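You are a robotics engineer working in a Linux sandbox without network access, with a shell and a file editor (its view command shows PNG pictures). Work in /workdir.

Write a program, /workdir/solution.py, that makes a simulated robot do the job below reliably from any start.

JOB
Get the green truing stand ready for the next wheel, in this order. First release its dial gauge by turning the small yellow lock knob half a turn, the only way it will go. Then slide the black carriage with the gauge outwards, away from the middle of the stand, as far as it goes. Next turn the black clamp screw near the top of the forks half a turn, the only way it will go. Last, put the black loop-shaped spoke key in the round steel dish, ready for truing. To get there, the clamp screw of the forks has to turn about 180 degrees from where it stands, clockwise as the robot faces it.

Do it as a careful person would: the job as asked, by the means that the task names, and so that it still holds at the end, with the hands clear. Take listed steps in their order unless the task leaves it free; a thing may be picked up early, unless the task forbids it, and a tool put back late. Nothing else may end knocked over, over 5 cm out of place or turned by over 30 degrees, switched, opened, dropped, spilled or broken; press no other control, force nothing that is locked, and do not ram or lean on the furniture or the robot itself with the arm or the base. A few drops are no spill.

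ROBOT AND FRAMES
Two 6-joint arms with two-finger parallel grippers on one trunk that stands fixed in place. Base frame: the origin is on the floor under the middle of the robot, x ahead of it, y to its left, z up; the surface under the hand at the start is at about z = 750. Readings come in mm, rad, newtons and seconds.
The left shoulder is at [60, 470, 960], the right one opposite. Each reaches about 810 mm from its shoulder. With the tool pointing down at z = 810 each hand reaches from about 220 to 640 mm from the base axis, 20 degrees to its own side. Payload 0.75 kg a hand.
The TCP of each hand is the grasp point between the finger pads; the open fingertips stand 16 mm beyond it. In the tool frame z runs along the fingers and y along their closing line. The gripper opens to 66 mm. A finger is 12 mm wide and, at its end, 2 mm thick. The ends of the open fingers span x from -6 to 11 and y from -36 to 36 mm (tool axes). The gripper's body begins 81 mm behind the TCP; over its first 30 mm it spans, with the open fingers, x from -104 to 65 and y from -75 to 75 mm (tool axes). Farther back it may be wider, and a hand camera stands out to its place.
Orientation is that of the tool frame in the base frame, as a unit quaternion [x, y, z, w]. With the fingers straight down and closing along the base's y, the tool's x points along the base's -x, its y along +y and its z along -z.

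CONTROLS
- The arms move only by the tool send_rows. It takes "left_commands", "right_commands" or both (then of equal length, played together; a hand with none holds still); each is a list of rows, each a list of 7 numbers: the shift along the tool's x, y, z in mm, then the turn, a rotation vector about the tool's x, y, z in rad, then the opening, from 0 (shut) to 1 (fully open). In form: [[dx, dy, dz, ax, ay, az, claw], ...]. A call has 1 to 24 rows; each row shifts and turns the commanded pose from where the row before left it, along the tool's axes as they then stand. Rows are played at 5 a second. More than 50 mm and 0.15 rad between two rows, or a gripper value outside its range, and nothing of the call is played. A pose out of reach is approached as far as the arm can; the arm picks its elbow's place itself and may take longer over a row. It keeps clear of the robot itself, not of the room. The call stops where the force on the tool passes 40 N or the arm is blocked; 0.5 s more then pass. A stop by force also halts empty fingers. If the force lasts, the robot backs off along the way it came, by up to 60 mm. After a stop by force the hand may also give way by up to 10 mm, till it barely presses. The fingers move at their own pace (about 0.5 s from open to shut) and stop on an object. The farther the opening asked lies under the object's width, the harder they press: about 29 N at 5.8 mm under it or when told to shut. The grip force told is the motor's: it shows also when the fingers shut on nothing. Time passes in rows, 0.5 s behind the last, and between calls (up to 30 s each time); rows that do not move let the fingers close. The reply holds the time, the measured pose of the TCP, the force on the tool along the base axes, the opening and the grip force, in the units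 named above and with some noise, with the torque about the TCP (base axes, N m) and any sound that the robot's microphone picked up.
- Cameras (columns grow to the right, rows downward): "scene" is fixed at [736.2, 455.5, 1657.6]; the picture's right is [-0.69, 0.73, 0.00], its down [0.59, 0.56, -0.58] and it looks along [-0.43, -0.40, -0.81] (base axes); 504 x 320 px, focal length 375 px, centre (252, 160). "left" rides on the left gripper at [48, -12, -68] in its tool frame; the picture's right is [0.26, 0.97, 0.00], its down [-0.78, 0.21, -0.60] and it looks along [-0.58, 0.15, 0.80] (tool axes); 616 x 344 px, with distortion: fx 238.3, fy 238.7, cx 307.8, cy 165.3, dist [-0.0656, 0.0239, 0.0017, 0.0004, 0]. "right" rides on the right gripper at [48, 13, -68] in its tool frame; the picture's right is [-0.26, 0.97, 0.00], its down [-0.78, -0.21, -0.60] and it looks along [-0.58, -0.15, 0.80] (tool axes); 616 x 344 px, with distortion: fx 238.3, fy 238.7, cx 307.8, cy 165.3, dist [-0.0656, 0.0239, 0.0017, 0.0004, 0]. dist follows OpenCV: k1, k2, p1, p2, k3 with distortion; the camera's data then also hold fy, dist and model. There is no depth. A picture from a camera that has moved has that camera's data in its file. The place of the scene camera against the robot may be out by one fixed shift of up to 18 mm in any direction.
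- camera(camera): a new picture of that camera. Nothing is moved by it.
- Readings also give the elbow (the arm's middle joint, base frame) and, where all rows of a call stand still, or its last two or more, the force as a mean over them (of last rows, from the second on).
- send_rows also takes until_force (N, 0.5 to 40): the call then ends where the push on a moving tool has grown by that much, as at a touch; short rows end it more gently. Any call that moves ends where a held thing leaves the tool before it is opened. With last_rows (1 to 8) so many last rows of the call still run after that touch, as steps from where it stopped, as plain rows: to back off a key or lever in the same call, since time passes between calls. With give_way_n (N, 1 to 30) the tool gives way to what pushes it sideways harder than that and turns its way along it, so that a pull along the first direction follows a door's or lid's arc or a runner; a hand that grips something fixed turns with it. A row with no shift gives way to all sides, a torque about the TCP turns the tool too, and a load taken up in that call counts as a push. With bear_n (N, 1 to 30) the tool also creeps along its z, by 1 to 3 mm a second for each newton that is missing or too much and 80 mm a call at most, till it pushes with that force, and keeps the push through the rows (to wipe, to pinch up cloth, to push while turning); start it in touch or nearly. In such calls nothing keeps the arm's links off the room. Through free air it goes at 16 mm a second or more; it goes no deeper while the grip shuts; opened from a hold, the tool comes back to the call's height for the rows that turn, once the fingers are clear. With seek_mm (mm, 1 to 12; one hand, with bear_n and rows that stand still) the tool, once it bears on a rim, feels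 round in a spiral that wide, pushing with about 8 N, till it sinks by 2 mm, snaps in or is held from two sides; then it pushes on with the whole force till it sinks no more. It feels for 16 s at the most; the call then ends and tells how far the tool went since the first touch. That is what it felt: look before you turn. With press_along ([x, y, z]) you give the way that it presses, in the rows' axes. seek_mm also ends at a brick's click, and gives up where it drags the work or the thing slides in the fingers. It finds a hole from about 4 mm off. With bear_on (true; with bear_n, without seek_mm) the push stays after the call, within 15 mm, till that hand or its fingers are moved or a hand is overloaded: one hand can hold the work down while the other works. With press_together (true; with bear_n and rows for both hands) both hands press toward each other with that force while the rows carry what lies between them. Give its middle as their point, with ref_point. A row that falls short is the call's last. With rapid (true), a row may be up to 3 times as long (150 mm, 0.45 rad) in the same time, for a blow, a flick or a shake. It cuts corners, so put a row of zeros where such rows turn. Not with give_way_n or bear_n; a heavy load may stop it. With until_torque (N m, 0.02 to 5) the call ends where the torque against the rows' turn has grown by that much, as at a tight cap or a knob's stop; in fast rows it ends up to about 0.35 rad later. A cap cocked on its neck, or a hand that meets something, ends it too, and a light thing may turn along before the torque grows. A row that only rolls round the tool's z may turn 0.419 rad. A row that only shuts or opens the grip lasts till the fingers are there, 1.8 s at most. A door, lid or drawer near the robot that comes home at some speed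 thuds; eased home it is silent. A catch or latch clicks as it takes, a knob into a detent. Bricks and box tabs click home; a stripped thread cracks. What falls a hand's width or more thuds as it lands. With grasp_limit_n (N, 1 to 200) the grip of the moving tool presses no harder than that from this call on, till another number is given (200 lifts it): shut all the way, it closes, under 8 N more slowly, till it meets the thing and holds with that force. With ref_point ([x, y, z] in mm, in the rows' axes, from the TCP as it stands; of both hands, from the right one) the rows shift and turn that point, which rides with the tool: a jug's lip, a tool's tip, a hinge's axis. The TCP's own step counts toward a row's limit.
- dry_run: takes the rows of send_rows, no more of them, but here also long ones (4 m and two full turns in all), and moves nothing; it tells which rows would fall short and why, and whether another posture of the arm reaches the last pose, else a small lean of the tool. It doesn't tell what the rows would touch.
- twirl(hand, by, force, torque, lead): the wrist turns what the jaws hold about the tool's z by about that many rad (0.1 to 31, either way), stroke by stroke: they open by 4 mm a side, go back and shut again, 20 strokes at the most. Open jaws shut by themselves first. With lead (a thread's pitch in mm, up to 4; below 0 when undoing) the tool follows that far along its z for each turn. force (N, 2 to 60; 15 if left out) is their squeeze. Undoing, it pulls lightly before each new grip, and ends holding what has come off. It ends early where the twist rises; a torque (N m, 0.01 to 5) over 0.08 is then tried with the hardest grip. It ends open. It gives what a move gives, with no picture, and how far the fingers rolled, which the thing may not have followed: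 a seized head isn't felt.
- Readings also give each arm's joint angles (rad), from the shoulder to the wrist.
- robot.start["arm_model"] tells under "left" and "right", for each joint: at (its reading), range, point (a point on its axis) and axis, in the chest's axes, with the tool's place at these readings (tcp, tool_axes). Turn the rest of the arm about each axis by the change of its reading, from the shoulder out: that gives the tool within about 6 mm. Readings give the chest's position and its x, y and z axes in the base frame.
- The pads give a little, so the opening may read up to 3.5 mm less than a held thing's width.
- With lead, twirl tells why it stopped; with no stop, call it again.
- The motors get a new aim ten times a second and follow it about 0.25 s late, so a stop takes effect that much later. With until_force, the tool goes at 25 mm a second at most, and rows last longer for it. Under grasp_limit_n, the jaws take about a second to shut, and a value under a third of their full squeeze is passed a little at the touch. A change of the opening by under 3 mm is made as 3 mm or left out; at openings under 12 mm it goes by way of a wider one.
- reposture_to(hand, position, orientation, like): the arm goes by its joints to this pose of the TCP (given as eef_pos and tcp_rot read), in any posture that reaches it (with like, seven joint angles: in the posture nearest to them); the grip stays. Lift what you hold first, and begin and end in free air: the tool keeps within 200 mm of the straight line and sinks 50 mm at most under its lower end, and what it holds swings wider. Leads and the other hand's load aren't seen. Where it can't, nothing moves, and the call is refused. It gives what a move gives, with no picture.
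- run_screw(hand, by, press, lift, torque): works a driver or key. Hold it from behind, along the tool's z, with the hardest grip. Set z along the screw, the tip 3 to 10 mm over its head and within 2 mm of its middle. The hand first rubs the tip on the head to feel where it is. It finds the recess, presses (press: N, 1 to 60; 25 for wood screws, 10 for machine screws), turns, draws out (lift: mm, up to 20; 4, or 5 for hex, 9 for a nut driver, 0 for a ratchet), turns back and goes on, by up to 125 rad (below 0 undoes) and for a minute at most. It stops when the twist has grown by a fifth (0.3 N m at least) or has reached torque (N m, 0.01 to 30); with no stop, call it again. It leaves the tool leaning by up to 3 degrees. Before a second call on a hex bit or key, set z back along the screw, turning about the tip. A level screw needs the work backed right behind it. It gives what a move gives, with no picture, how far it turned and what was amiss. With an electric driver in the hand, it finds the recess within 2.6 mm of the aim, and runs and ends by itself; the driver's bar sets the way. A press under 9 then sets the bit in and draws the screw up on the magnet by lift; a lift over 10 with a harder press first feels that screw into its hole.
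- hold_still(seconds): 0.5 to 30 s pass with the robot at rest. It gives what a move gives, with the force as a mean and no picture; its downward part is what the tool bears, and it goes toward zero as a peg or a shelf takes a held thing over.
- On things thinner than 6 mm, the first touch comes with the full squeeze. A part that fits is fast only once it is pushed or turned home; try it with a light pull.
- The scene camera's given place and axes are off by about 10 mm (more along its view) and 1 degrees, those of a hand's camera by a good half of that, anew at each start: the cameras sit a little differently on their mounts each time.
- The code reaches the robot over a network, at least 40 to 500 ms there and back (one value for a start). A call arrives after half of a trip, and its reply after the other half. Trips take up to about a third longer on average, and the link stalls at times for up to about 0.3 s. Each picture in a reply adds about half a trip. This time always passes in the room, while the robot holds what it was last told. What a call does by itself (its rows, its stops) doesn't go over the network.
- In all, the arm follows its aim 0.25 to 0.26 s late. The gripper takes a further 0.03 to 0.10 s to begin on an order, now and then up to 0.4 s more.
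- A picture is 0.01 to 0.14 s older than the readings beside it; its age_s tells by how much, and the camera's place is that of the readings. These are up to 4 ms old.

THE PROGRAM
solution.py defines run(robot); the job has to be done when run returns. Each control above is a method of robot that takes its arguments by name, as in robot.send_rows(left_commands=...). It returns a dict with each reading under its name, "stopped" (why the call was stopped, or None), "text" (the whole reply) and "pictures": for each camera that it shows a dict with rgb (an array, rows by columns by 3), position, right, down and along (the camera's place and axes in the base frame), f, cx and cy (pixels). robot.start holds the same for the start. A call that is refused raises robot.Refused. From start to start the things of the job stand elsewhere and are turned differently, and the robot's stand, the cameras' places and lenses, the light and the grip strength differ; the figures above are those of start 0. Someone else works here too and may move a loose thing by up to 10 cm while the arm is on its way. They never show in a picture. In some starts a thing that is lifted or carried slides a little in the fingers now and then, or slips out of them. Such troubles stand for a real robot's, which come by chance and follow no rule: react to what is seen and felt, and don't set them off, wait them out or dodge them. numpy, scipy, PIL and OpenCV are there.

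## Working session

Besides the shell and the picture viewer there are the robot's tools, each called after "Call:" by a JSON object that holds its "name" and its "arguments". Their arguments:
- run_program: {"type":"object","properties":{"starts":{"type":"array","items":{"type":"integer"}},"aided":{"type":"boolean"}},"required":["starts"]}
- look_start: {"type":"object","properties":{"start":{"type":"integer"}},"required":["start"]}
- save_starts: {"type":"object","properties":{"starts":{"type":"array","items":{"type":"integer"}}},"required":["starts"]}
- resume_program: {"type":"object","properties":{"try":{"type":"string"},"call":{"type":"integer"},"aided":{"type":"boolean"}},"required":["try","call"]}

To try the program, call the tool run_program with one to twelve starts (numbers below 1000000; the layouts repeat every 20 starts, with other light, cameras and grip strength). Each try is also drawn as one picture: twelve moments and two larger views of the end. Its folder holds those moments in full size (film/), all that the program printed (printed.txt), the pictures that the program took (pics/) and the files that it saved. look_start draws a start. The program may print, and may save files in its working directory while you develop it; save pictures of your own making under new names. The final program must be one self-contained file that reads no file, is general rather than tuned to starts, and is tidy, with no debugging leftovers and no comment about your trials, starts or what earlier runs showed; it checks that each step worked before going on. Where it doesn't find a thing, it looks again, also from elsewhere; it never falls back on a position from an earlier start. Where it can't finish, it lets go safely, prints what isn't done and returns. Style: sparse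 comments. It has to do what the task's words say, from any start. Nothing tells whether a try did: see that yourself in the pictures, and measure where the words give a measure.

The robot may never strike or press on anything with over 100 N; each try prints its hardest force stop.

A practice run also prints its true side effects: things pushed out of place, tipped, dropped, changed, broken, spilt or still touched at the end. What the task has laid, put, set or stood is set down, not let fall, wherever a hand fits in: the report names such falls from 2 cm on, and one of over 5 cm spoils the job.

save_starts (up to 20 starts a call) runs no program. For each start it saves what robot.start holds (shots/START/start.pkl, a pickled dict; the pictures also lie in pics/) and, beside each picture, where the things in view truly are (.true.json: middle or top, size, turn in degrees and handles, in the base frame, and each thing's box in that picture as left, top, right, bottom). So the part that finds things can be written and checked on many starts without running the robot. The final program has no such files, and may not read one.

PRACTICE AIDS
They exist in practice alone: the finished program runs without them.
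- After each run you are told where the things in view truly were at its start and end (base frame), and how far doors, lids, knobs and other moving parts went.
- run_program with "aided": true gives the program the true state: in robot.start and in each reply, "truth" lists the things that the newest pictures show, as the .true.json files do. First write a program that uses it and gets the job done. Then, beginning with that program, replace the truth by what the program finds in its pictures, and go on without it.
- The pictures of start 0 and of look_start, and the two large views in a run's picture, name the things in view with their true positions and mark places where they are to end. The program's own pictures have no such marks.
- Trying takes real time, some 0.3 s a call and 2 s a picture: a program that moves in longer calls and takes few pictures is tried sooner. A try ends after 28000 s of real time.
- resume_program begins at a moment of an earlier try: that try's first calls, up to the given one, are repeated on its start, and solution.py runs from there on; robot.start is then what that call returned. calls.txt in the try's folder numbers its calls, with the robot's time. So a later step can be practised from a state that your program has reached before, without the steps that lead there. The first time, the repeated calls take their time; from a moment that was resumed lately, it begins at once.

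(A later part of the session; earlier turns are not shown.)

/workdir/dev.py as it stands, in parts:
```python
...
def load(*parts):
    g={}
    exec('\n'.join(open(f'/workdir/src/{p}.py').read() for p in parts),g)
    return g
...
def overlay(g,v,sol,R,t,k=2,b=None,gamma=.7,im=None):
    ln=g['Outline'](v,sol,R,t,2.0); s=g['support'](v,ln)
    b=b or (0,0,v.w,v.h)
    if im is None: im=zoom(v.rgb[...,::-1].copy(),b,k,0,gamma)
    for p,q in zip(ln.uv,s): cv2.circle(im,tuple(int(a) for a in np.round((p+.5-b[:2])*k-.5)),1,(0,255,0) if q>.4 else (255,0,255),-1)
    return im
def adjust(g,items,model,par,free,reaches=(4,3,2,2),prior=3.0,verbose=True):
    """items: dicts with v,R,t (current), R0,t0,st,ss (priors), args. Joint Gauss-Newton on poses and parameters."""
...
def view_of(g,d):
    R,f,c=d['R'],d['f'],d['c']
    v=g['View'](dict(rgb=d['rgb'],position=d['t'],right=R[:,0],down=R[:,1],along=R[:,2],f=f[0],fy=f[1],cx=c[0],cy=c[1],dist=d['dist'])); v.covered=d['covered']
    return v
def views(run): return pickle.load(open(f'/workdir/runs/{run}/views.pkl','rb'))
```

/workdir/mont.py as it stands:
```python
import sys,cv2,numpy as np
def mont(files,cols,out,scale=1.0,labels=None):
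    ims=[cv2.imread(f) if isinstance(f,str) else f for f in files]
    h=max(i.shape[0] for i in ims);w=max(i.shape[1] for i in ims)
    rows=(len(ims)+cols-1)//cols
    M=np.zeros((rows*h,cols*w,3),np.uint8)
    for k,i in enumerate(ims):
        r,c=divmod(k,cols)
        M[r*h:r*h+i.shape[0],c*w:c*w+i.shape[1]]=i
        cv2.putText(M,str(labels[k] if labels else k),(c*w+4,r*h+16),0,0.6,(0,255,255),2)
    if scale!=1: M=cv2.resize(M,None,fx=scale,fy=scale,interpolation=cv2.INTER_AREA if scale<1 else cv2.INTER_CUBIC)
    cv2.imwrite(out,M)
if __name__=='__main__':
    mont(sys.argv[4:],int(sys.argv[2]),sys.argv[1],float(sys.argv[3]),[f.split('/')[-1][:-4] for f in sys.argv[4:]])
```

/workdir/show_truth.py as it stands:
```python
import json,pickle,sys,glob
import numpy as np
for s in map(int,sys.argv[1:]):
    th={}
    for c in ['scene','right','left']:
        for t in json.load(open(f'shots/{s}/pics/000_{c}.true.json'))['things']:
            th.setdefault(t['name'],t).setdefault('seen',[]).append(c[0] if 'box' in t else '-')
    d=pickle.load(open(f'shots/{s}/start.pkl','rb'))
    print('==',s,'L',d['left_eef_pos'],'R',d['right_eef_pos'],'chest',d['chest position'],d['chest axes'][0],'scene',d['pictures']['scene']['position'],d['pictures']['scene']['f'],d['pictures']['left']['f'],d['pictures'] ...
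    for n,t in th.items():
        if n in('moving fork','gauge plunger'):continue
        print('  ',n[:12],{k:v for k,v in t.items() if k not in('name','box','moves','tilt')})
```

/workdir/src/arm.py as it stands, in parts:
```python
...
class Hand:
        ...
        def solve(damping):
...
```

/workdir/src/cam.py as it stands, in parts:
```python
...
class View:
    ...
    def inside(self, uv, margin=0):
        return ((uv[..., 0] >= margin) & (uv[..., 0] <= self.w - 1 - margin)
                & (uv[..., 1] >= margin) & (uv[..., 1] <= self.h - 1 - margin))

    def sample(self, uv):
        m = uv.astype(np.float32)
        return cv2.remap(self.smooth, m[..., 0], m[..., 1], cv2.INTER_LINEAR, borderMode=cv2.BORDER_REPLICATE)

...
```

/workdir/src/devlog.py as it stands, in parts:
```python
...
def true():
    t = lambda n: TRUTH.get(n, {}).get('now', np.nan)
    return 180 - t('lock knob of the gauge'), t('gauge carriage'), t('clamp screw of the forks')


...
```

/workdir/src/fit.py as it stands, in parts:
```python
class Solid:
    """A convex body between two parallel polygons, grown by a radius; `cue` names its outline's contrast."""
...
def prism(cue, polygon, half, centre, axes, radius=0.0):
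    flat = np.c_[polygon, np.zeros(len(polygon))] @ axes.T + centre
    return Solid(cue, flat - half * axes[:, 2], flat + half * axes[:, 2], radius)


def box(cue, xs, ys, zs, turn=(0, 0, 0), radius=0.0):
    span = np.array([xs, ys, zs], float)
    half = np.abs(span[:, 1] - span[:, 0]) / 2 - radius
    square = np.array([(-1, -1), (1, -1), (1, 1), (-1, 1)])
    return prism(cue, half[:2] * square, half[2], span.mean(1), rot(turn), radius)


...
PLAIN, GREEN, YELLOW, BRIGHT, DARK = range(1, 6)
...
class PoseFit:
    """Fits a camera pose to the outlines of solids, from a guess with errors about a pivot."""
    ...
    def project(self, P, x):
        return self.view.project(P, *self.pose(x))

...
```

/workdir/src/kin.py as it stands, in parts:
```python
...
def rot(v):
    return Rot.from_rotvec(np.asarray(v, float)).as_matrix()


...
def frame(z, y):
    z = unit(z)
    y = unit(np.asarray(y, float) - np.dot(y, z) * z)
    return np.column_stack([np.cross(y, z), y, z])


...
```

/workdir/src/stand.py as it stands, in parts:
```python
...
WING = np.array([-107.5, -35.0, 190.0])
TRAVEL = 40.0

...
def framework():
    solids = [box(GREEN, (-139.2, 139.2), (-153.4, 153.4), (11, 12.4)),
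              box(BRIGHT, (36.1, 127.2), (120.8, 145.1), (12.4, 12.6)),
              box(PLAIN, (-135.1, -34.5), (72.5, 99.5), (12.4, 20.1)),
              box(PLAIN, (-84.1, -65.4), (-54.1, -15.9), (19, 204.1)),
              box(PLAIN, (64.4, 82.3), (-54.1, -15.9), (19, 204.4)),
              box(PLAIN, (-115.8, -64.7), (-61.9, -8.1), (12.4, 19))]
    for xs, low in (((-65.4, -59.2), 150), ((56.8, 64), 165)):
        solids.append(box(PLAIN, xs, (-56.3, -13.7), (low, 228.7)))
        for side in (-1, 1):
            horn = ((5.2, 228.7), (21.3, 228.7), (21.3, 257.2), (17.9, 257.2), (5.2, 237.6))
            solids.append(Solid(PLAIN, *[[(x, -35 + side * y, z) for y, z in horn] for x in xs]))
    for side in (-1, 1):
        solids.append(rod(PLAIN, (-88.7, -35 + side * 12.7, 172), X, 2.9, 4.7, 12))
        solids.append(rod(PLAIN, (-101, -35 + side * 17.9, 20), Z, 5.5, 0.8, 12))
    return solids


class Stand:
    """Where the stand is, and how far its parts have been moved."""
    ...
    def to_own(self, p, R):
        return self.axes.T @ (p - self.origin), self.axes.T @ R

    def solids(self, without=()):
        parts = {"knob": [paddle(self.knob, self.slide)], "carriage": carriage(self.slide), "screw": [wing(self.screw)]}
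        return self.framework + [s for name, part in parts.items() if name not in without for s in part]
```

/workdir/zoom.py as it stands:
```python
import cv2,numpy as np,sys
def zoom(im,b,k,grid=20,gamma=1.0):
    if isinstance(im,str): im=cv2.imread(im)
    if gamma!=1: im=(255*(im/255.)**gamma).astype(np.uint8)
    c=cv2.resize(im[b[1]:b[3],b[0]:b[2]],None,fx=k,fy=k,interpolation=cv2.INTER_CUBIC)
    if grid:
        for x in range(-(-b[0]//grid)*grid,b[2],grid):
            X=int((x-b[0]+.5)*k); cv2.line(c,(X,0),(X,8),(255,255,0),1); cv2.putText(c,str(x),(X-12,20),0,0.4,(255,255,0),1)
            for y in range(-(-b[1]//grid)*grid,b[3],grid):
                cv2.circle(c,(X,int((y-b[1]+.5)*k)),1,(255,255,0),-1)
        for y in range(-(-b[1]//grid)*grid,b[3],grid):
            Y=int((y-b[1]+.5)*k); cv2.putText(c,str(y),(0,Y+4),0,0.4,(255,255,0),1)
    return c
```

View /workdir/v/sc.png

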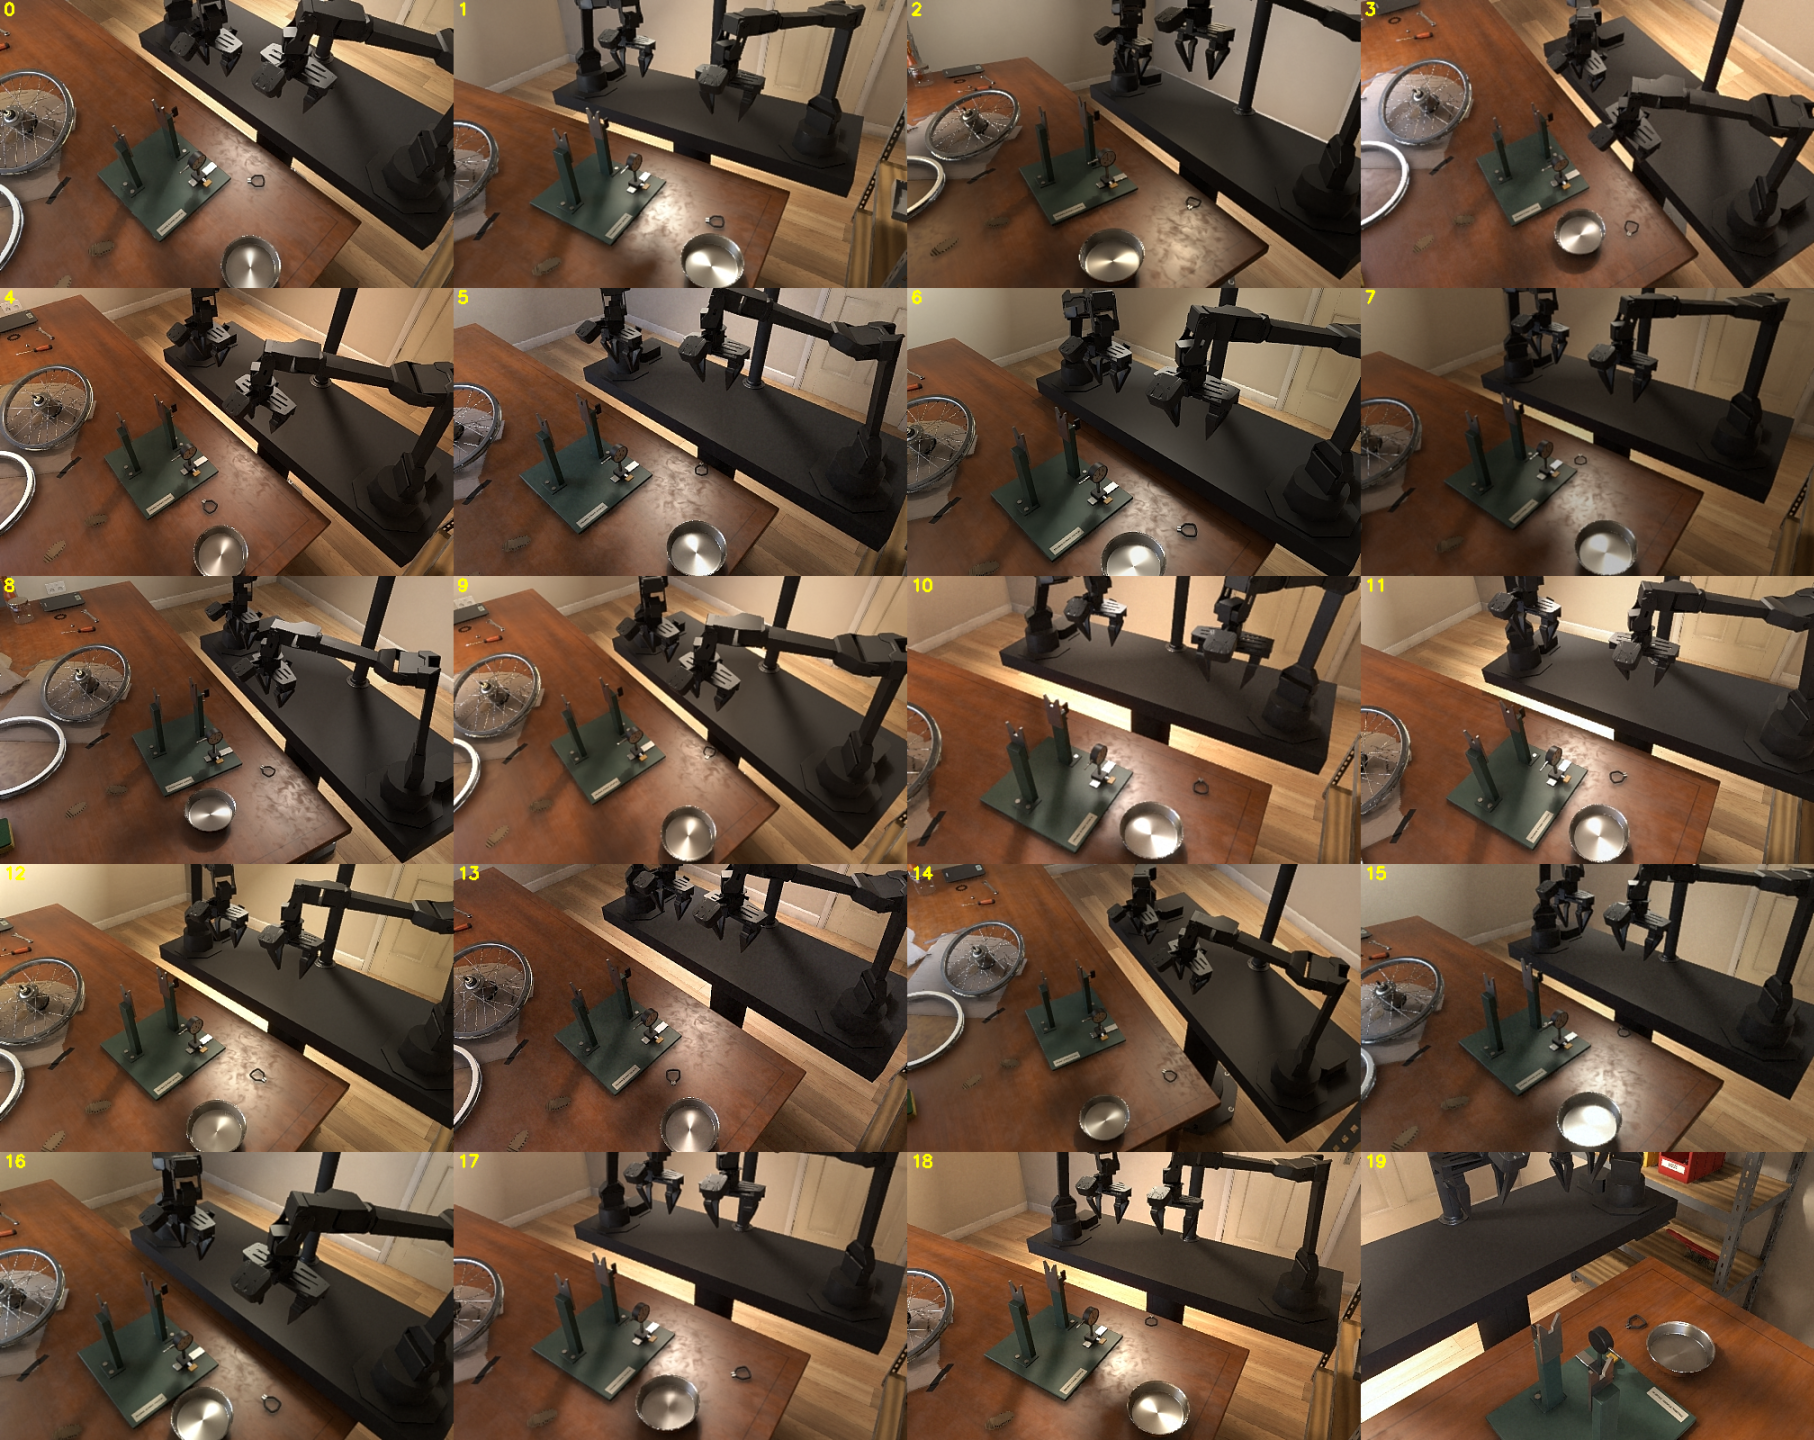

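```bash
cd /workdir && python3 show_truth.py 5 | cut -c1-330 && cat > src/find.py <<'EOF'
BENCH = 750.0


class Plan:
    """A view redrawn as seen from above, on a level plane; rows run along x and columns along y."""

    def __init__(self, view, level, xs, ys, step):
        self.step = step
        x, y = np.meshgrid(np.arange(*xs, step), np.arange(*ys, step), indexing="ij")
        self.places = np.stack([x, y, np.full(x.shape, level)], -1)
        uv = view.project(self.places)
        offset = self.places - view.t
        self.seen = view.inside(uv, 1) & (offset @ view.R[:, 2] > 0.5 * np.linalg.norm(offset, axis=-1))
        if view.covered is not None:
            px = np.clip(uv, 0, [view.w - 1, view.h - 1]).astype(int)
            self.seen &= ~view.covered[px[..., 1], px[..., 0]]
        self.rgb = view.sample(uv)

    def offsets(self, reach, yaw=0.0):
        """The places around a centre, in axes turned by yaw."""
        n = int(reach / self.step)
        a = np.arange(-n, n + 1) * self.step
        return np.stack(np.meshgrid(a, a, [0], indexing="ij"), -1)[:, :, 0] @ rot(Z * yaw)

    def gather(self, values, kernel):
        return cv2.filter2D(values.astype(np.float32), -1, (kernel / kernel.sum()).astype(np.float32),
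                            borderType=cv2.BORDER_CONSTANT)


def stand_in(view):
    """The stand's origin and yaw from one view, or None."""
    plan = Plan(view, BENCH + 12, (100, 900), (-550, 550), 5.0)
    red, green, blue = np.moveaxis(plan.rgb + 8, -1, 0)
    vote = np.where(plan.seen, np.where((green > 0.97 * red) & (green > 0.97 * blue), 1.0, -1.0), 0.0)
    guesses = []
    for yaw in np.radians(np.arange(-40, 41, 4)):
        beyond = (np.abs(plan.offsets(260, yaw)[..., :2]) - PLATE).max(-1)
        fit = plan.gather(vote, beyond < 0) - 0.7 * plan.gather(vote, (beyond > 0) & (beyond < 30))
        guesses.append((fit.max(), yaw, plan.places.reshape(-1, 3)[fit.argmax()]))
    _, yaw, centre = max(guesses, key=lambda g: g[0])
    stand = Stand([*centre[:2], BENCH], yaw)
    t, R = stand.to_own(view.t, view.R)
    R, t, score = PoseFit(view, stand.solids(), R, t, np.zeros(3), 2.5, 10.0).solve(100, 6)
    turn = view.R @ R.T
    yaw = np.arctan2(turn[1, 0] - turn[0, 1], turn[0, 0] + turn[1, 1])
    return view.t - rot(Z * yaw) @ t, yaw, score, centre
EOF
sed -i 's/^TRAVEL = 40.0/TRAVEL = 40.0\nPLATE = np.array([139.2, 153.4])/; s/box(GREEN, (-139.2, 139.2), (-153.4, 153.4), (11, 12.4))/box(GREEN, (-PLATE[0], PLATE[0]), (-PLATE[1], PLATE[1]), (11, 12.4))/' src/stand.py
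cat > t11.py <<'EOF'
from dev import *
import time
g=load('kin','cam','fit','hand','stand','find')
for s in range(20):
    d=pickle.load(open(f'shots/{s}/start.pkl','rb'))
    th={t['name']:t for t in json.load(open(f'shots/{s}/pics/000_scene.true.json'))['things']}
    O=np.array(th['truing stand']['centre']);O[2]=750
    out=[]
    for c in ('scene','right','left'):
        v=g['View'](d['pictures'][c]);t0=time.time()
        o,yaw,sc,cen=g['stand_in'](v)
        out.append('%s %.2f c%s o%s %.1f'%(c[0],sc,np.round(cen-O)[:2].astype(int),np.round(o-O).astype(int),np.degrees(yaw)))
    print(s,' | '.join(out),'%.1fs'%(time.time()-t0))
EOF
python3 t11.py
```

```text
== 5 L [265.5, 117.8, 1116.0] R [316.3, -159.3, 1078.9] chest [0.2, -0.0, 960.1] [1.0, 0.0, 0.0] scene [ 818.6  484.1 1527.2] 353.3 238.3 (344, 616, 3) (320, 504, 3)
   lock knob of {'centre': [431.0, -42.0, 781.0], 'axis': [0.0, -1.0, 0.0], 'pivot': [431.0, -60.0, 781.0], 'now': 180.0, 'shut_open': [0.0, 180.0], 'seen': ['s', 'r', 'l']}
   gauge carria {'centre': [431.0, -77.0, 837.0], 'axis': [-1.0, 0.0, 0.0], 'now': 0.0, 'shut_open': [0.0, 40.0], 'seen': ['s', 'r', 'l']}
   clamp screw  {'centre': [395.0, -200.0, 940.0], 'axis': [1.0, 0.0, 0.0], 'pivot': [415.0, -200.0, 940.0], 'now': 0.0, 'shut_open': [0.0, 1080.0], 'seen': ['s', 'r', '-']}
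   spoke key {'centre': [238.0, 87.0, 754.0], 'size': [55.0, 47.0, 12.0], 'yaw': -142.0, 'foot_top_z': [747.0, 761.0], 'seen': ['s', '-', 'l']}
   steel parts  {'centre': [476.0, 256.0, 771.0], 'size': [150.0, 146.0, 42.0], 'yaw': 126.0, 'foot_top_z': [750.0, 792.0], 'seen': ['s', 'r', 'l']}
   truing stand {'centre': [500.0, -165.0, 879.0], 'size': [280.0, 310.0, 259.0], 'yaw': -180.0, 'foot_top_z': [750.0, 1009.0], 'seen': ['s', 'r', 'l']}
0 s 0.75 c[-10  20] o[-8 15  6] -0.9 | r 0.73 c[  5 -20] o[-5 -9 -5] -2.8 | l 0.58 c[-10  -5] o[-5  0 13] -0.9 0.5s
1 s 0.73 c[30  0] o[23 -3 17] 0.3 | r 0.66 c[-5  5] o[ 3 -1  9] 0.2 | l 0.31 c[-40   5] o[-30  11  -7] 21.8 0.4s
2 s 0.75 c[  5 -10] o[16  8 -1] 1.0 | r 0.68 c[10 -5] o[ 2 -6  2] -1.8 | l 0.48 c[ 0 -5] o[-1 -4 10] 1.0 0.6s
3 s 0.65 c[-30 -40] o[ -4   7 -22] -0.3 | r 0.74 c[-10  15] o[-11   2  -1] -2.2 | l 0.54 c[-20 -10] o[-29 -14   4] -5.6 0.6s
4 s 0.76 c[15 10] o[ 9 21  6] 0.6 | r 0.73 c[25 -5] o[-2 11 -2] -0.6 | l 0.27 c[-125  -30] o[-132  -40    4] 20.8 0.4s
5 s 0.76 c[ 15 -20] o[12  5  3] 0.7 | r 0.70 c[  0 -15] o[ 3 10 -5] 3.3 | l 0.21 c[-130 -155] o[-118 -149    1] 27.0 0.3s
6 s 0.77 c[15 15] o[ 9 18 15] 0.3 | r 0.76 c[10 -5] o[4 8 3] 2.1 | l 0.44 c[  5 -30] o[ -4 -39   6] -2.3 0.5s
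7 s 0.71 c[ 15 -10] o[19 -3  5] 0.3 | r 0.63 c[-25 -10] o[ 2 -3 -4] 0.8 | l 0.31 c[-90 -20] o[-91 -22  -1] 20.9 0.4s
8 s 0.73 c[ -5 -30] o[ 10   4 -10] 0.6 | r 0.62 c[-10 -15] o[ 3  8 -1] 2.6 | l 0.54 c[15  5] o[ 8 10  0] 2.5 0.6s
9 s 0.72 c[-10 -10] o[-3  7  0] -0.2 | r 0.70 c[10  0] o[-1  7 -4] -0.6 | l 0.12 c[-200  -20] o[-202  -19    0] 11.6 0.4s
10 s 0.71 c[5 5] o[ 0 16 -4] 0.4 | r 0.67 c[ 20 -10] o[-6 -5  1] -3.5 | l 0.56 c[ -5 -15] o[0 4 3] -0.3 0.6s
11 s 0.74 c[10 10] o[19 -1 15] 0.8 | r 0.63 c[-20  35] o[-4 11  6] 1.9 | l 0.04 c[-400  210] o[-401  210    0] 15.9 0.1s
12 s 0.75 c[-5  5] o[-20 -12   5] -0.5 | r 0.74 c[ 30 -25] o[6 5 7] -0.1 | l 0.35 c[-210  -35] o[-188  -25   -7] 16.1 0.4s
13 s 0.76 c[-5 -5] o[13  8  6] 0.1 | r 0.61 c[-15 -25] o[  8 -12   6] -0.7 | l 0.36 c[10 15] o[ 6 20  4] 4.3 0.6s
14 s 0.76 c[20  0] o[19 -4 -3] 1.0 | r 0.18 c[25 70] o[52 82 17] -39.0 | l 0.46 c[-15   0] o[ 6  9 10] -0.4 0.6s
15 s 0.67 c[-25 -30] o[-10   4 -14] -1.0 | r 0.66 c[5 0] o[ 4 14  7] 3.3 | l 0.41 c[ 0 45] o[ -8  16 -12] -2.1 0.6s
16 s 0.74 c[ 25 -20] o[ 8 -5  9] 0.6 | r 0.74 c[ 0 10] o[ 3 11  5] 2.2 | l 0.24 c[-95  35] o[-81  43  -5] 16.0 0.4s
17 s 0.67 c[-10 -25] o[6 2 7] 0.0 | r 0.71 c[ -5 -10] o[ 3 -3 -6] -0.8 | l 0.32 c[-190  -65] o[-170  -51   -6] 19.2 0.4s
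18 s 0.74 c[10 -5] o[ 5 -1 -1] 0.3 | r 0.62 c[ -5 -10] o[ 2  1 -7] 1.7 | l 0.40 c[-15   0] o[ 6 19  8] 2.5 0.6s
19 s 0.70 c[-20  30] o[-14  24  20] -1.6 | r 0.73 c[ 10 -25] o[ -4 -19   9] -4.7 | l 0.06 c[-450  160] o[-450  160    0] 16.0 0.2s
```

```bash
cd /workdir && python3 - <<'EOF'
from dev import *
V=[d for d in views('010_start19') if d['tag'] in('key','dish')]
mont([zoom(d['rgb'][...,::-1].copy(),(0,0,616,344),1,0,.8) for d in V],3,'v/a.png')
for d in V: print(d['tag'],d['t'],d['w'])
print(V[0]['truth']['spoke key'],V[-1]['truth']['steel parts dish'])
EOF
```

```text
key [359.35 140.54 995.33] 65.9
key [366.11 135.44 928.32] 65.9
key [371.51 135.54 878.12] 65.9
key [358.18 137.65 998.63] 65.9
dish [ 477.98  131.31 1026.54] 65.9
dish [484.31 131.61 947.44] 65.9
{'name': 'spoke key', 'centre': [424.0, 148.0, 754.0], 'size': [55.0, 47.0, 12.0], 'yaw': -96.0, 'tilt': 2, 'foot_top_z': [747.0, 761.0]} {'name': 'steel parts dish', 'centre': [562.0, 141.0, 771.0], 'size': [150.0, 146.0, 42.0], 'yaw': 7.0, 'tilt': 0, 'foot_top_z': [750.0, 792.0]}
```

View /workdir/v/a.png

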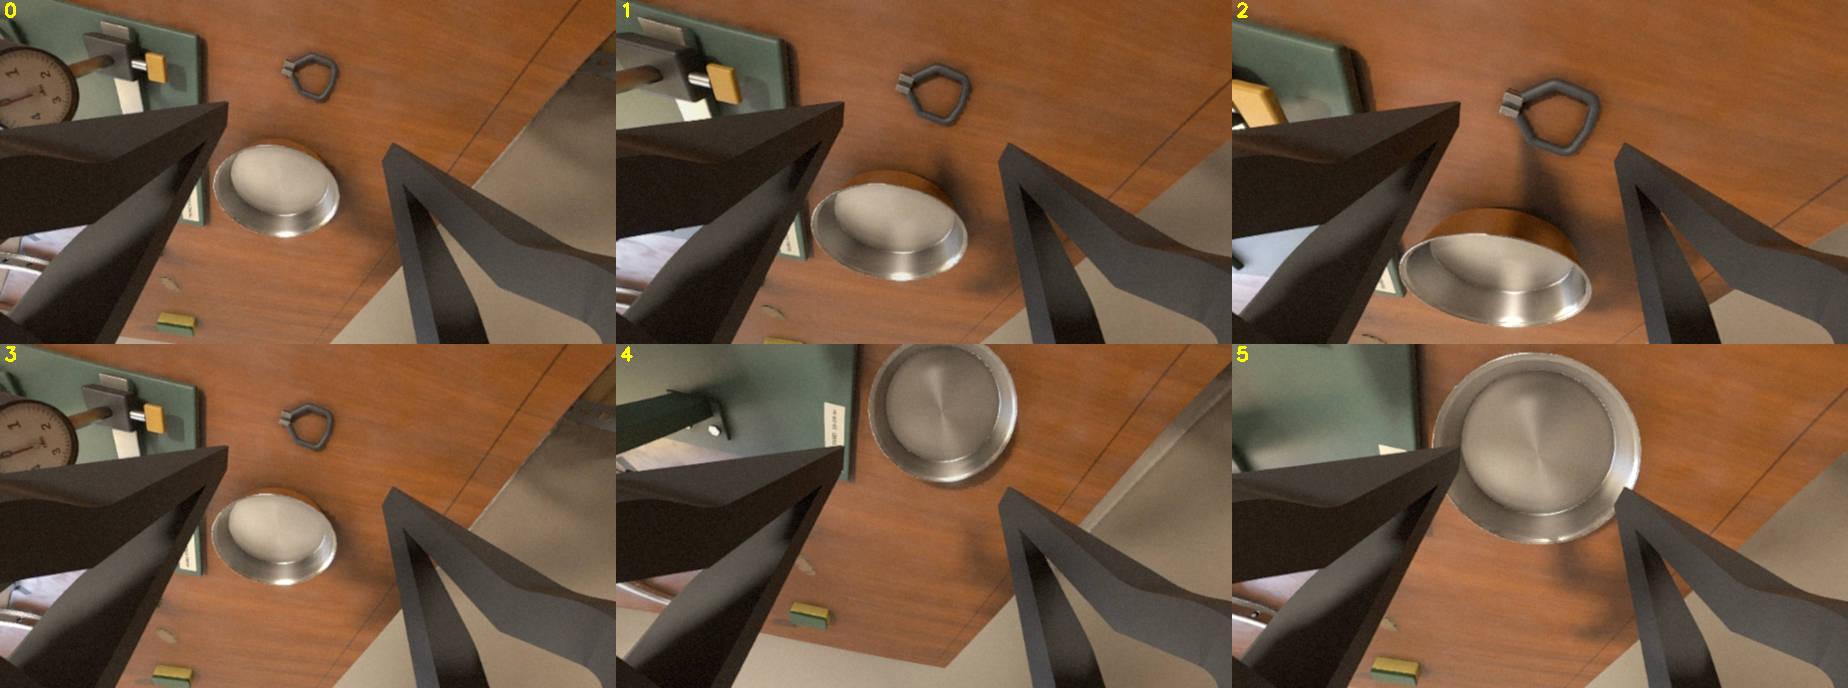

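```bash
cd /workdir && cat > t12.py <<'EOF'
from dev import *
g=load('kin','cam','fit','hand','stand','find'); globals().update({k:g[k] for k in 'X Y Z rot frame Solid box rod prism PoseFit Stand DARK PLAIN BRIGHT unit'.split()})
V=[d for d in views('010_start19') if d['tag'] in('key','dish')]
S=Stand([550,-115,750],0);S.knob=np.pi;S.slide=40;S.screw=np.radians(184.7)
def tube(a,b,r):
    a,b=np.array(a,float),np.array(b,float)
    s=prism(DARK,0.05*np.array([(-1,-1),(1,-1),(1,1),(-1,1)]),np.linalg.norm(b-a)/2,(a+b)/2,frame(b-a,Z),r)
    s.edges=s.edges[-4:]
    return s
def key(p):
    half=[(p['x0'],0),(p['x1'],p['y1']),(p['x2'],p['y2']),(p['x3'],p['y3'])]
    sol=[]
    for s in(-1,1):
        for a,b in zip(half,half[1:]):
            sol.append(tube((a[0],s*a[1],p['z']),(b[0],s*b[1],p['z']),p['r']))
    sol.append(box(PLAIN,(p['n0'],p['n1']),(-p['nw'],p['nw']),(0.5,p['nh'])))
    return sol
par=dict(x0=-27,x1=-23,y1=18,x2=-2,y2=18,x3=15,y3=4,z=3.2,r=3.1,n0=13,n1=23,nw=6.5,nh=11,kx=424,ky=148,ka=-96)
def model(p):
    R=rot(Z*np.radians(p['ka']));o=np.array([p['kx'],p['ky'],750])-S.origin
    out=[]
    for s in key(p):
        n=len(s.corners)//2;c=s.corners@R.T+o
        t=Solid(s.cue,c[:n],c[n:],s.radius);t.edges=s.edges;out.append(t)
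    return S.solids()+out
items=[]
for d in V[:4]:
    v=view_of(g,d);t,R=S.to_own(v.t,v.R)
    R1,t1,sc=PoseFit(v,model(par),R,t,t,3,10).solve(200,8)
    print(sc,t1-t,np.degrees(g['rotvec'](R1@R.T)))
    items.append(dict(v=v,R=R1,t=t1,R0=R1,t0=t1,st=1,ss=3))
adjust(g,items,model,par,['kx','ky','ka'])
adjust(g,items,model,par,[k for k in par if k not in('kx','z')],reaches=(3,2,2,2))
ims=[]
for it in items:
    c=it['v'].project(np.array([424,148,754])-S.origin,it['R'],it['t']).astype(int)
    ims.append(overlay(g,it['v'],model(par),it['R'],it['t'],5,np.array([c[0]-65,c[1]-50,c[0]+65,c[1]+50]).tolist().__class__((c[0]-65,c[1]-50,c[0]+65,c[1]+50))))
mont(ims,2,'v/a.png')
EOF
python3 t12.py
```

```text
0.49935556831753825 [-2.59  2.22  5.65] [-1.79 -0.63 -2.29]
0.4436154777922191 [-6.07  1.2   3.59] [-1.82 -0.9  -1.53]
0.5741921342990867 [-4.79  7.13 -2.38] [-3.14 -1.32 -2.71]
0.5682386256264916 [-5.84 -3.18 -1.02] [-1.66 -1.57 -1.51]
kx=425.09(0.52) ky=146.61(0.70) ka=-97.60(0.94)
x0=-27.24(1.28) x1=-23.92(1.29) y1=17.88(0.50) x2=-0.67(1.33) y2=18.90(0.42) x3=15.23(2.32) y3=4.26(2.11) r=3.23(0.13) n0=13.46(1.19) n1=23.23(1.19) nw=7.08(0.65) nh=11.40(2.07) ky=146.45(1.20) ka=-97.69(0.94)
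```

View /workdir/v/a.png

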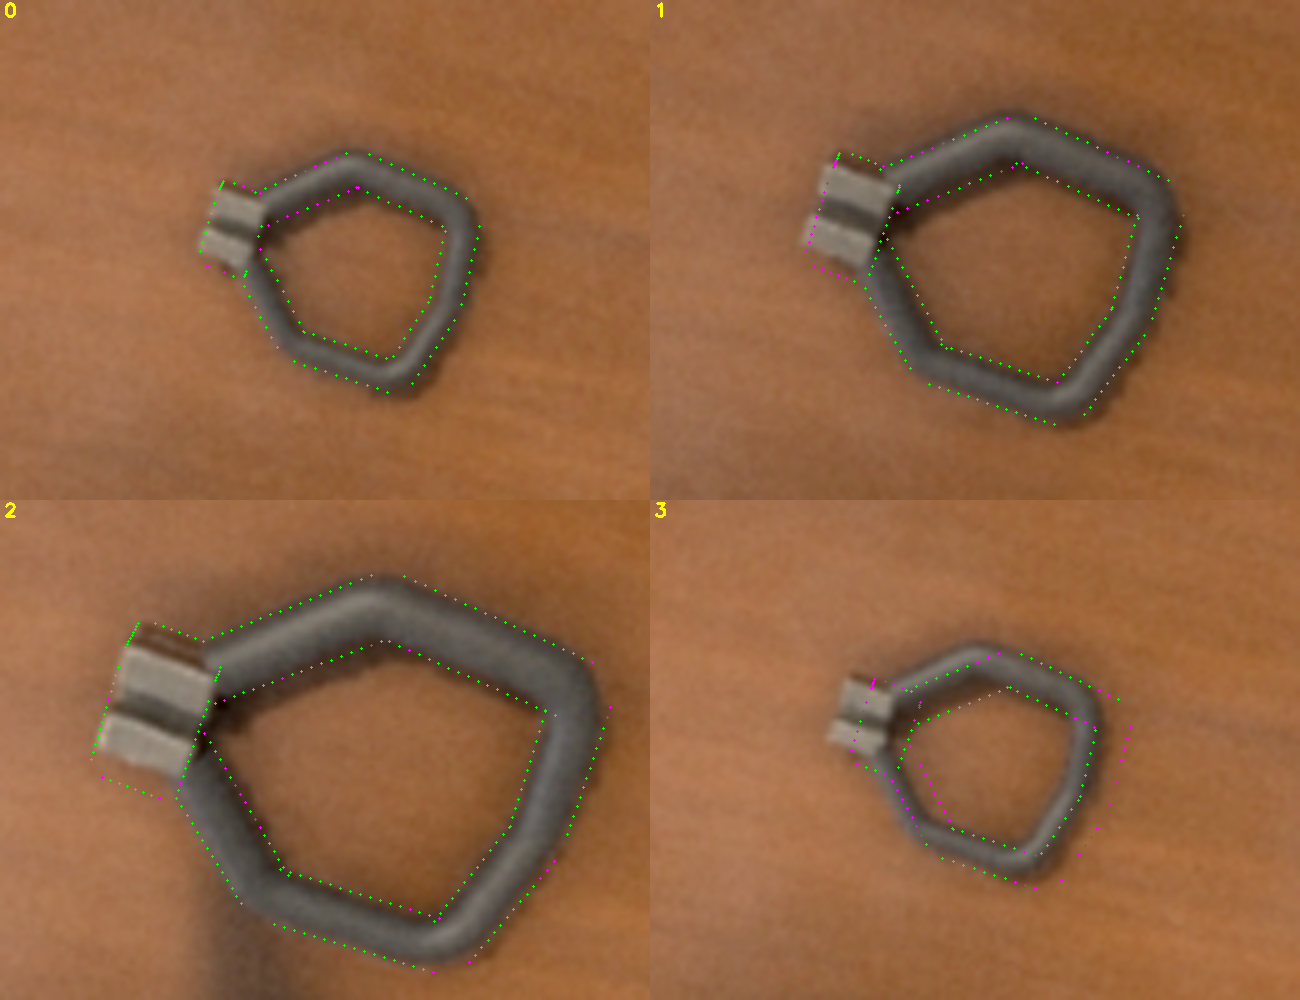

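```bash
cd /workdir && python3 - <<'EOF'
from dev import *
g=load('kin')
for s in range(20):
    d=pickle.load(open(f'shots/{s}/start.pkl','rb'))
    th={t['name']:t for t in json.load(open(f'shots/{s}/pics/000_scene.true.json'))['things']}
    O=np.array(th['truing stand']['centre'])[:2];K=th['spoke key'];D=th['steel parts dish']
    k=np.array(K['centre'])[:2];dd=np.array(D['centre'])[:2]
    pl=np.linalg.norm(np.maximum(np.abs(k-O)-[139,153],0))
    c=g['Chain'](d,'left');sh=c.point[1][:2]
    print(s,'key',k,K['yaw'],K['size'],K.get('tilt'),'dish',dd,D['size'],'k-rim %.0f k-plate %.0f k-gauge %.0f d-plate %.0f d-gauge %.0f'%(np.linalg.norm(k-dd)-75,pl,np.linalg.norm(k-O-[-109,85]),np.linalg.norm(np.maximum(np.abs(dd-O)-[139,153],0))-75,np.linalg.norm(dd-O-[-109,85])),'reach k %.0f d %.0f'%(np.linalg.norm(k-sh),np.linalg.norm(dd-sh)))
print(c.range,c.point)
EOF
```

```text
0 key [313. 150.] -46.0 [55.0, 47.0, 12.0] 2 dish [519. 311.] [150.0, 146.0, 42.0] k-rim 186 k-plate 78 k-gauge 152 d-plate 148 d-gauge 318 reach k 408 d 486
1 key [432. 293.] -67.0 [55.0, 47.0, 12.0] 2 dish [570. 343.] [150.0, 146.0, 42.0] k-rim 72 k-plate 205 k-gauge 276 d-plate 180 d-gauge 369 reach k 412 d 526
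2 key [262. 229.] 26.0 [55.0, 47.0, 12.0] 2 dish [562. 280.] [150.0, 146.0, 42.0] k-rim 229 k-plate 172 k-gauge 246 d-plate 117 d-gauge 311 reach k 314 d 537
3 key [328. 281.] 39.0 [55.0, 47.0, 12.0] 2 dish [475. 224.] [150.0, 146.0, 42.0] k-rim 83 k-plate 196 k-gauge 268 d-plate 61 d-gauge 221 reach k 328 d 482
4 key [463. 119.] -80.0 [55.0, 47.0, 12.0] 2 dish [531. 264.] [150.0, 146.0, 42.0] k-rim 85 k-plate 81 k-gauge 165 d-plate 151 d-gauge 326 reach k 534 d 514
5 key [238.  87.] -142.0 [55.0, 47.0, 12.0] 2 dish [476. 256.] [150.0, 146.0, 42.0] k-rim 217 k-plate 158 k-gauge 226 d-plate 193 d-gauge 347 reach k 422 d 468
6 key [289. 266.] -51.0 [55.0, 47.0, 12.0] 2 dish [464. 238.] [150.0, 146.0, 42.0] k-rim 102 k-plate 179 k-gauge 251 d-plate 75 d-gauge 250 reach k 307 d 466
7 key [307.  60.] -140.0 [55.0, 47.0, 12.0] 2 dish [555. 324.] [150.0, 146.0, 42.0] k-rim 287 k-plate 54 k-gauge 93 d-plate 161 d-gauge 345 reach k 478 d 516
8 key [303. 152.] -70.0 [55.0, 47.0, 12.0] 2 dish [546. 216.] [150.0, 146.0, 42.0] k-rim 176 k-plate 86 k-gauge 159 d-plate 53 d-gauge 250 reach k 400 d 548
9 key [235. 120.] 28.0 [55.0, 47.0, 12.0] 2 dish [480. 295.] [150.0, 146.0, 42.0] k-rim 226 k-plate 150 k-gauge 216 d-plate 182 d-gauge 337 reach k 391 d 455
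10 key [361. 324.] -161.0 [55.0, 47.0, 12.0] 2 dish [564. 271.] [150.0, 146.0, 42.0] k-rim 135 k-plate 193 k-gauge 266 d-plate 58 d-gauge 236 reach k 335 d 542
11 key [335.  78.] 135.0 [55.0, 47.0, 12.0] 2 dish [530. 117.] [150.0, 146.0, 42.0] k-rim 124 k-plate 94 k-gauge 168 d-plate 54 d-gauge 241 reach k 479 d 588
12 key [372. 136.] 87.0 [55.0, 47.0, 12.0] 2 dish [588. 177.] [150.0, 146.0, 42.0] k-rim 145 k-plate 148 k-gauge 217 d-plate 114 d-gauge 324 reach k 457 d 604
13 key [533. 168.] 45.0 [55.0, 47.0, 12.0] 2 dish [619. 308.] [150.0, 146.0, 42.0] k-rim 89 k-plate 80 k-gauge 174 d-plate 145 d-gauge 339 reach k 561 d 582
14 key [350. 237.] -70.0 [55.0, 47.0, 12.0] 2 dish [609. 288.] [150.0, 146.0, 42.0] k-rim 189 k-plate 208 k-gauge 282 d-plate 175 d-gauge 360 reach k 372 d 578
15 key [234. 114.] -123.0 [55.0, 47.0, 12.0] 2 dish [576. 283.] [150.0, 146.0, 42.0] k-rim 306 k-plate 130 k-gauge 183 d-plate 120 d-gauge 322 reach k 396 d 549
16 key [290. 268.] -89.0 [55.0, 47.0, 12.0] 2 dish [452. 186.] [150.0, 146.0, 42.0] k-rim 107 k-plate 181 k-gauge 253 d-plate 23 d-gauge 200 reach k 306 d 484
17 key [430. 316.] -42.0 [55.0, 47.0, 12.0] 2 dish [626. 219.] [150.0, 146.0, 42.0] k-rim 144 k-plate 228 k-gauge 296 d-plate 56 d-gauge 272 reach k 401 d 619
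18 key [294.  78.] -154.0 [55.0, 47.0, 12.0] 2 dish [601. 258.] [150.0, 146.0, 42.0] k-rim 281 k-plate 124 k-gauge 182 d-plate 145 d-gauge 329 reach k 456 d 581
19 key [424. 148.] -96.0 [55.0, 47.0, 12.0] 2 dish [562. 141.] [150.0, 146.0, 42.0] k-rim 63 k-plate 110 k-gauge 179 d-plate 28 d-gauge 209 reach k 486 d 600
[[-3.05  3.05]
 [-1.82  1.22]
 [ 0.    0.  ]
 [ 0.03  3.11]
 [-3.05  3.05]
 [-1.83  2.2 ]
 [-3.05  3.05]] [[  60.39  469.89  912.  ]
 [  60.39  469.89  960.  ]
 [  60.39  469.89  960.  ]
 [ 113.58  378.98 1247.1 ]
 [ 214.04  207.26 1268.2 ]
 [ 264.22  121.45 1278.7 ]
 [ 263.72  122.55 1174.  ]]
```

Call:
{"name": "save_starts", "arguments": {"starts": [20,21,22,23,24,25,26,27,28,29,30,31,32,33,34,35,36,37,38,39]}}

```text
shots/20: start.pkl, pics/000_scene.true.json, pics/000_right.true.json, pics/000_left.true.json
shots/21: start.pkl, pics/000_scene.true.json, pics/000_right.true.json, pics/000_left.true.json
shots/22: start.pkl, pics/000_scene.true.json, pics/000_right.true.json, pics/000_left.true.json
shots/23: start.pkl, pics/000_scene.true.json, pics/000_right.true.json, pics/000_left.true.json
shots/24: start.pkl, pics/000_scene.true.json, pics/000_right.true.json, pics/000_left.true.json
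shots/25: start.pkl, pics/000_scene.true.json, pics/000_right.true.json, pics/000_left.true.json
shots/26: start.pkl, pics/000_scene.true.json, pics/000_right.true.json, pics/000_left.true.json
shots/27: start.pkl, pics/000_scene.true.json, pics/000_right.true.json, pics/000_left.true.json
shots/28: start.pkl, pics/000_scene.true.json, pics/000_right.true.json, pics/000_left.true.json
shots/29: start.pkl, pics/000_scene.true.json, pics/000_right.true.json, pics/000_left.true.json
shots/30: start.pkl, pics/000_scene.true.json, pics/000_right.true.json, pics/000_left.true.json
shots/31: start.pkl, pics/000_scene.true.json, pics/000_right.true.json, pics/000_left.true.json
shots/32: start.pkl, pics/000_scene.true.json, pics/000_right.true.json, pics/000_left.true.json
shots/33: start.pkl, pics/000_scene.true.json, pics/000_right.true.json, pics/000_left.true.json
shots/34: start.pkl, pics/000_scene.true.json, pics/000_right.true.json, pics/000_left.true.json
shots/35: start.pkl, pics/000_scene.true.json, pics/000_right.true.json, pics/000_left.true.json
shots/36: start.pkl, pics/000_scene.true.json, pics/000_right.true.json, pics/000_left.true.json
shots/37: start.pkl, pics/000_scene.true.json, pics/000_right.true.json, pics/000_left.true.json
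shots/38: start.pkl, pics/000_scene.true.json, pics/000_right.true.json, pics/000_left.true.json
shots/39: start.pkl, pics/000_scene.true.json, pics/000_right.true.json, pics/000_left.true.json
```

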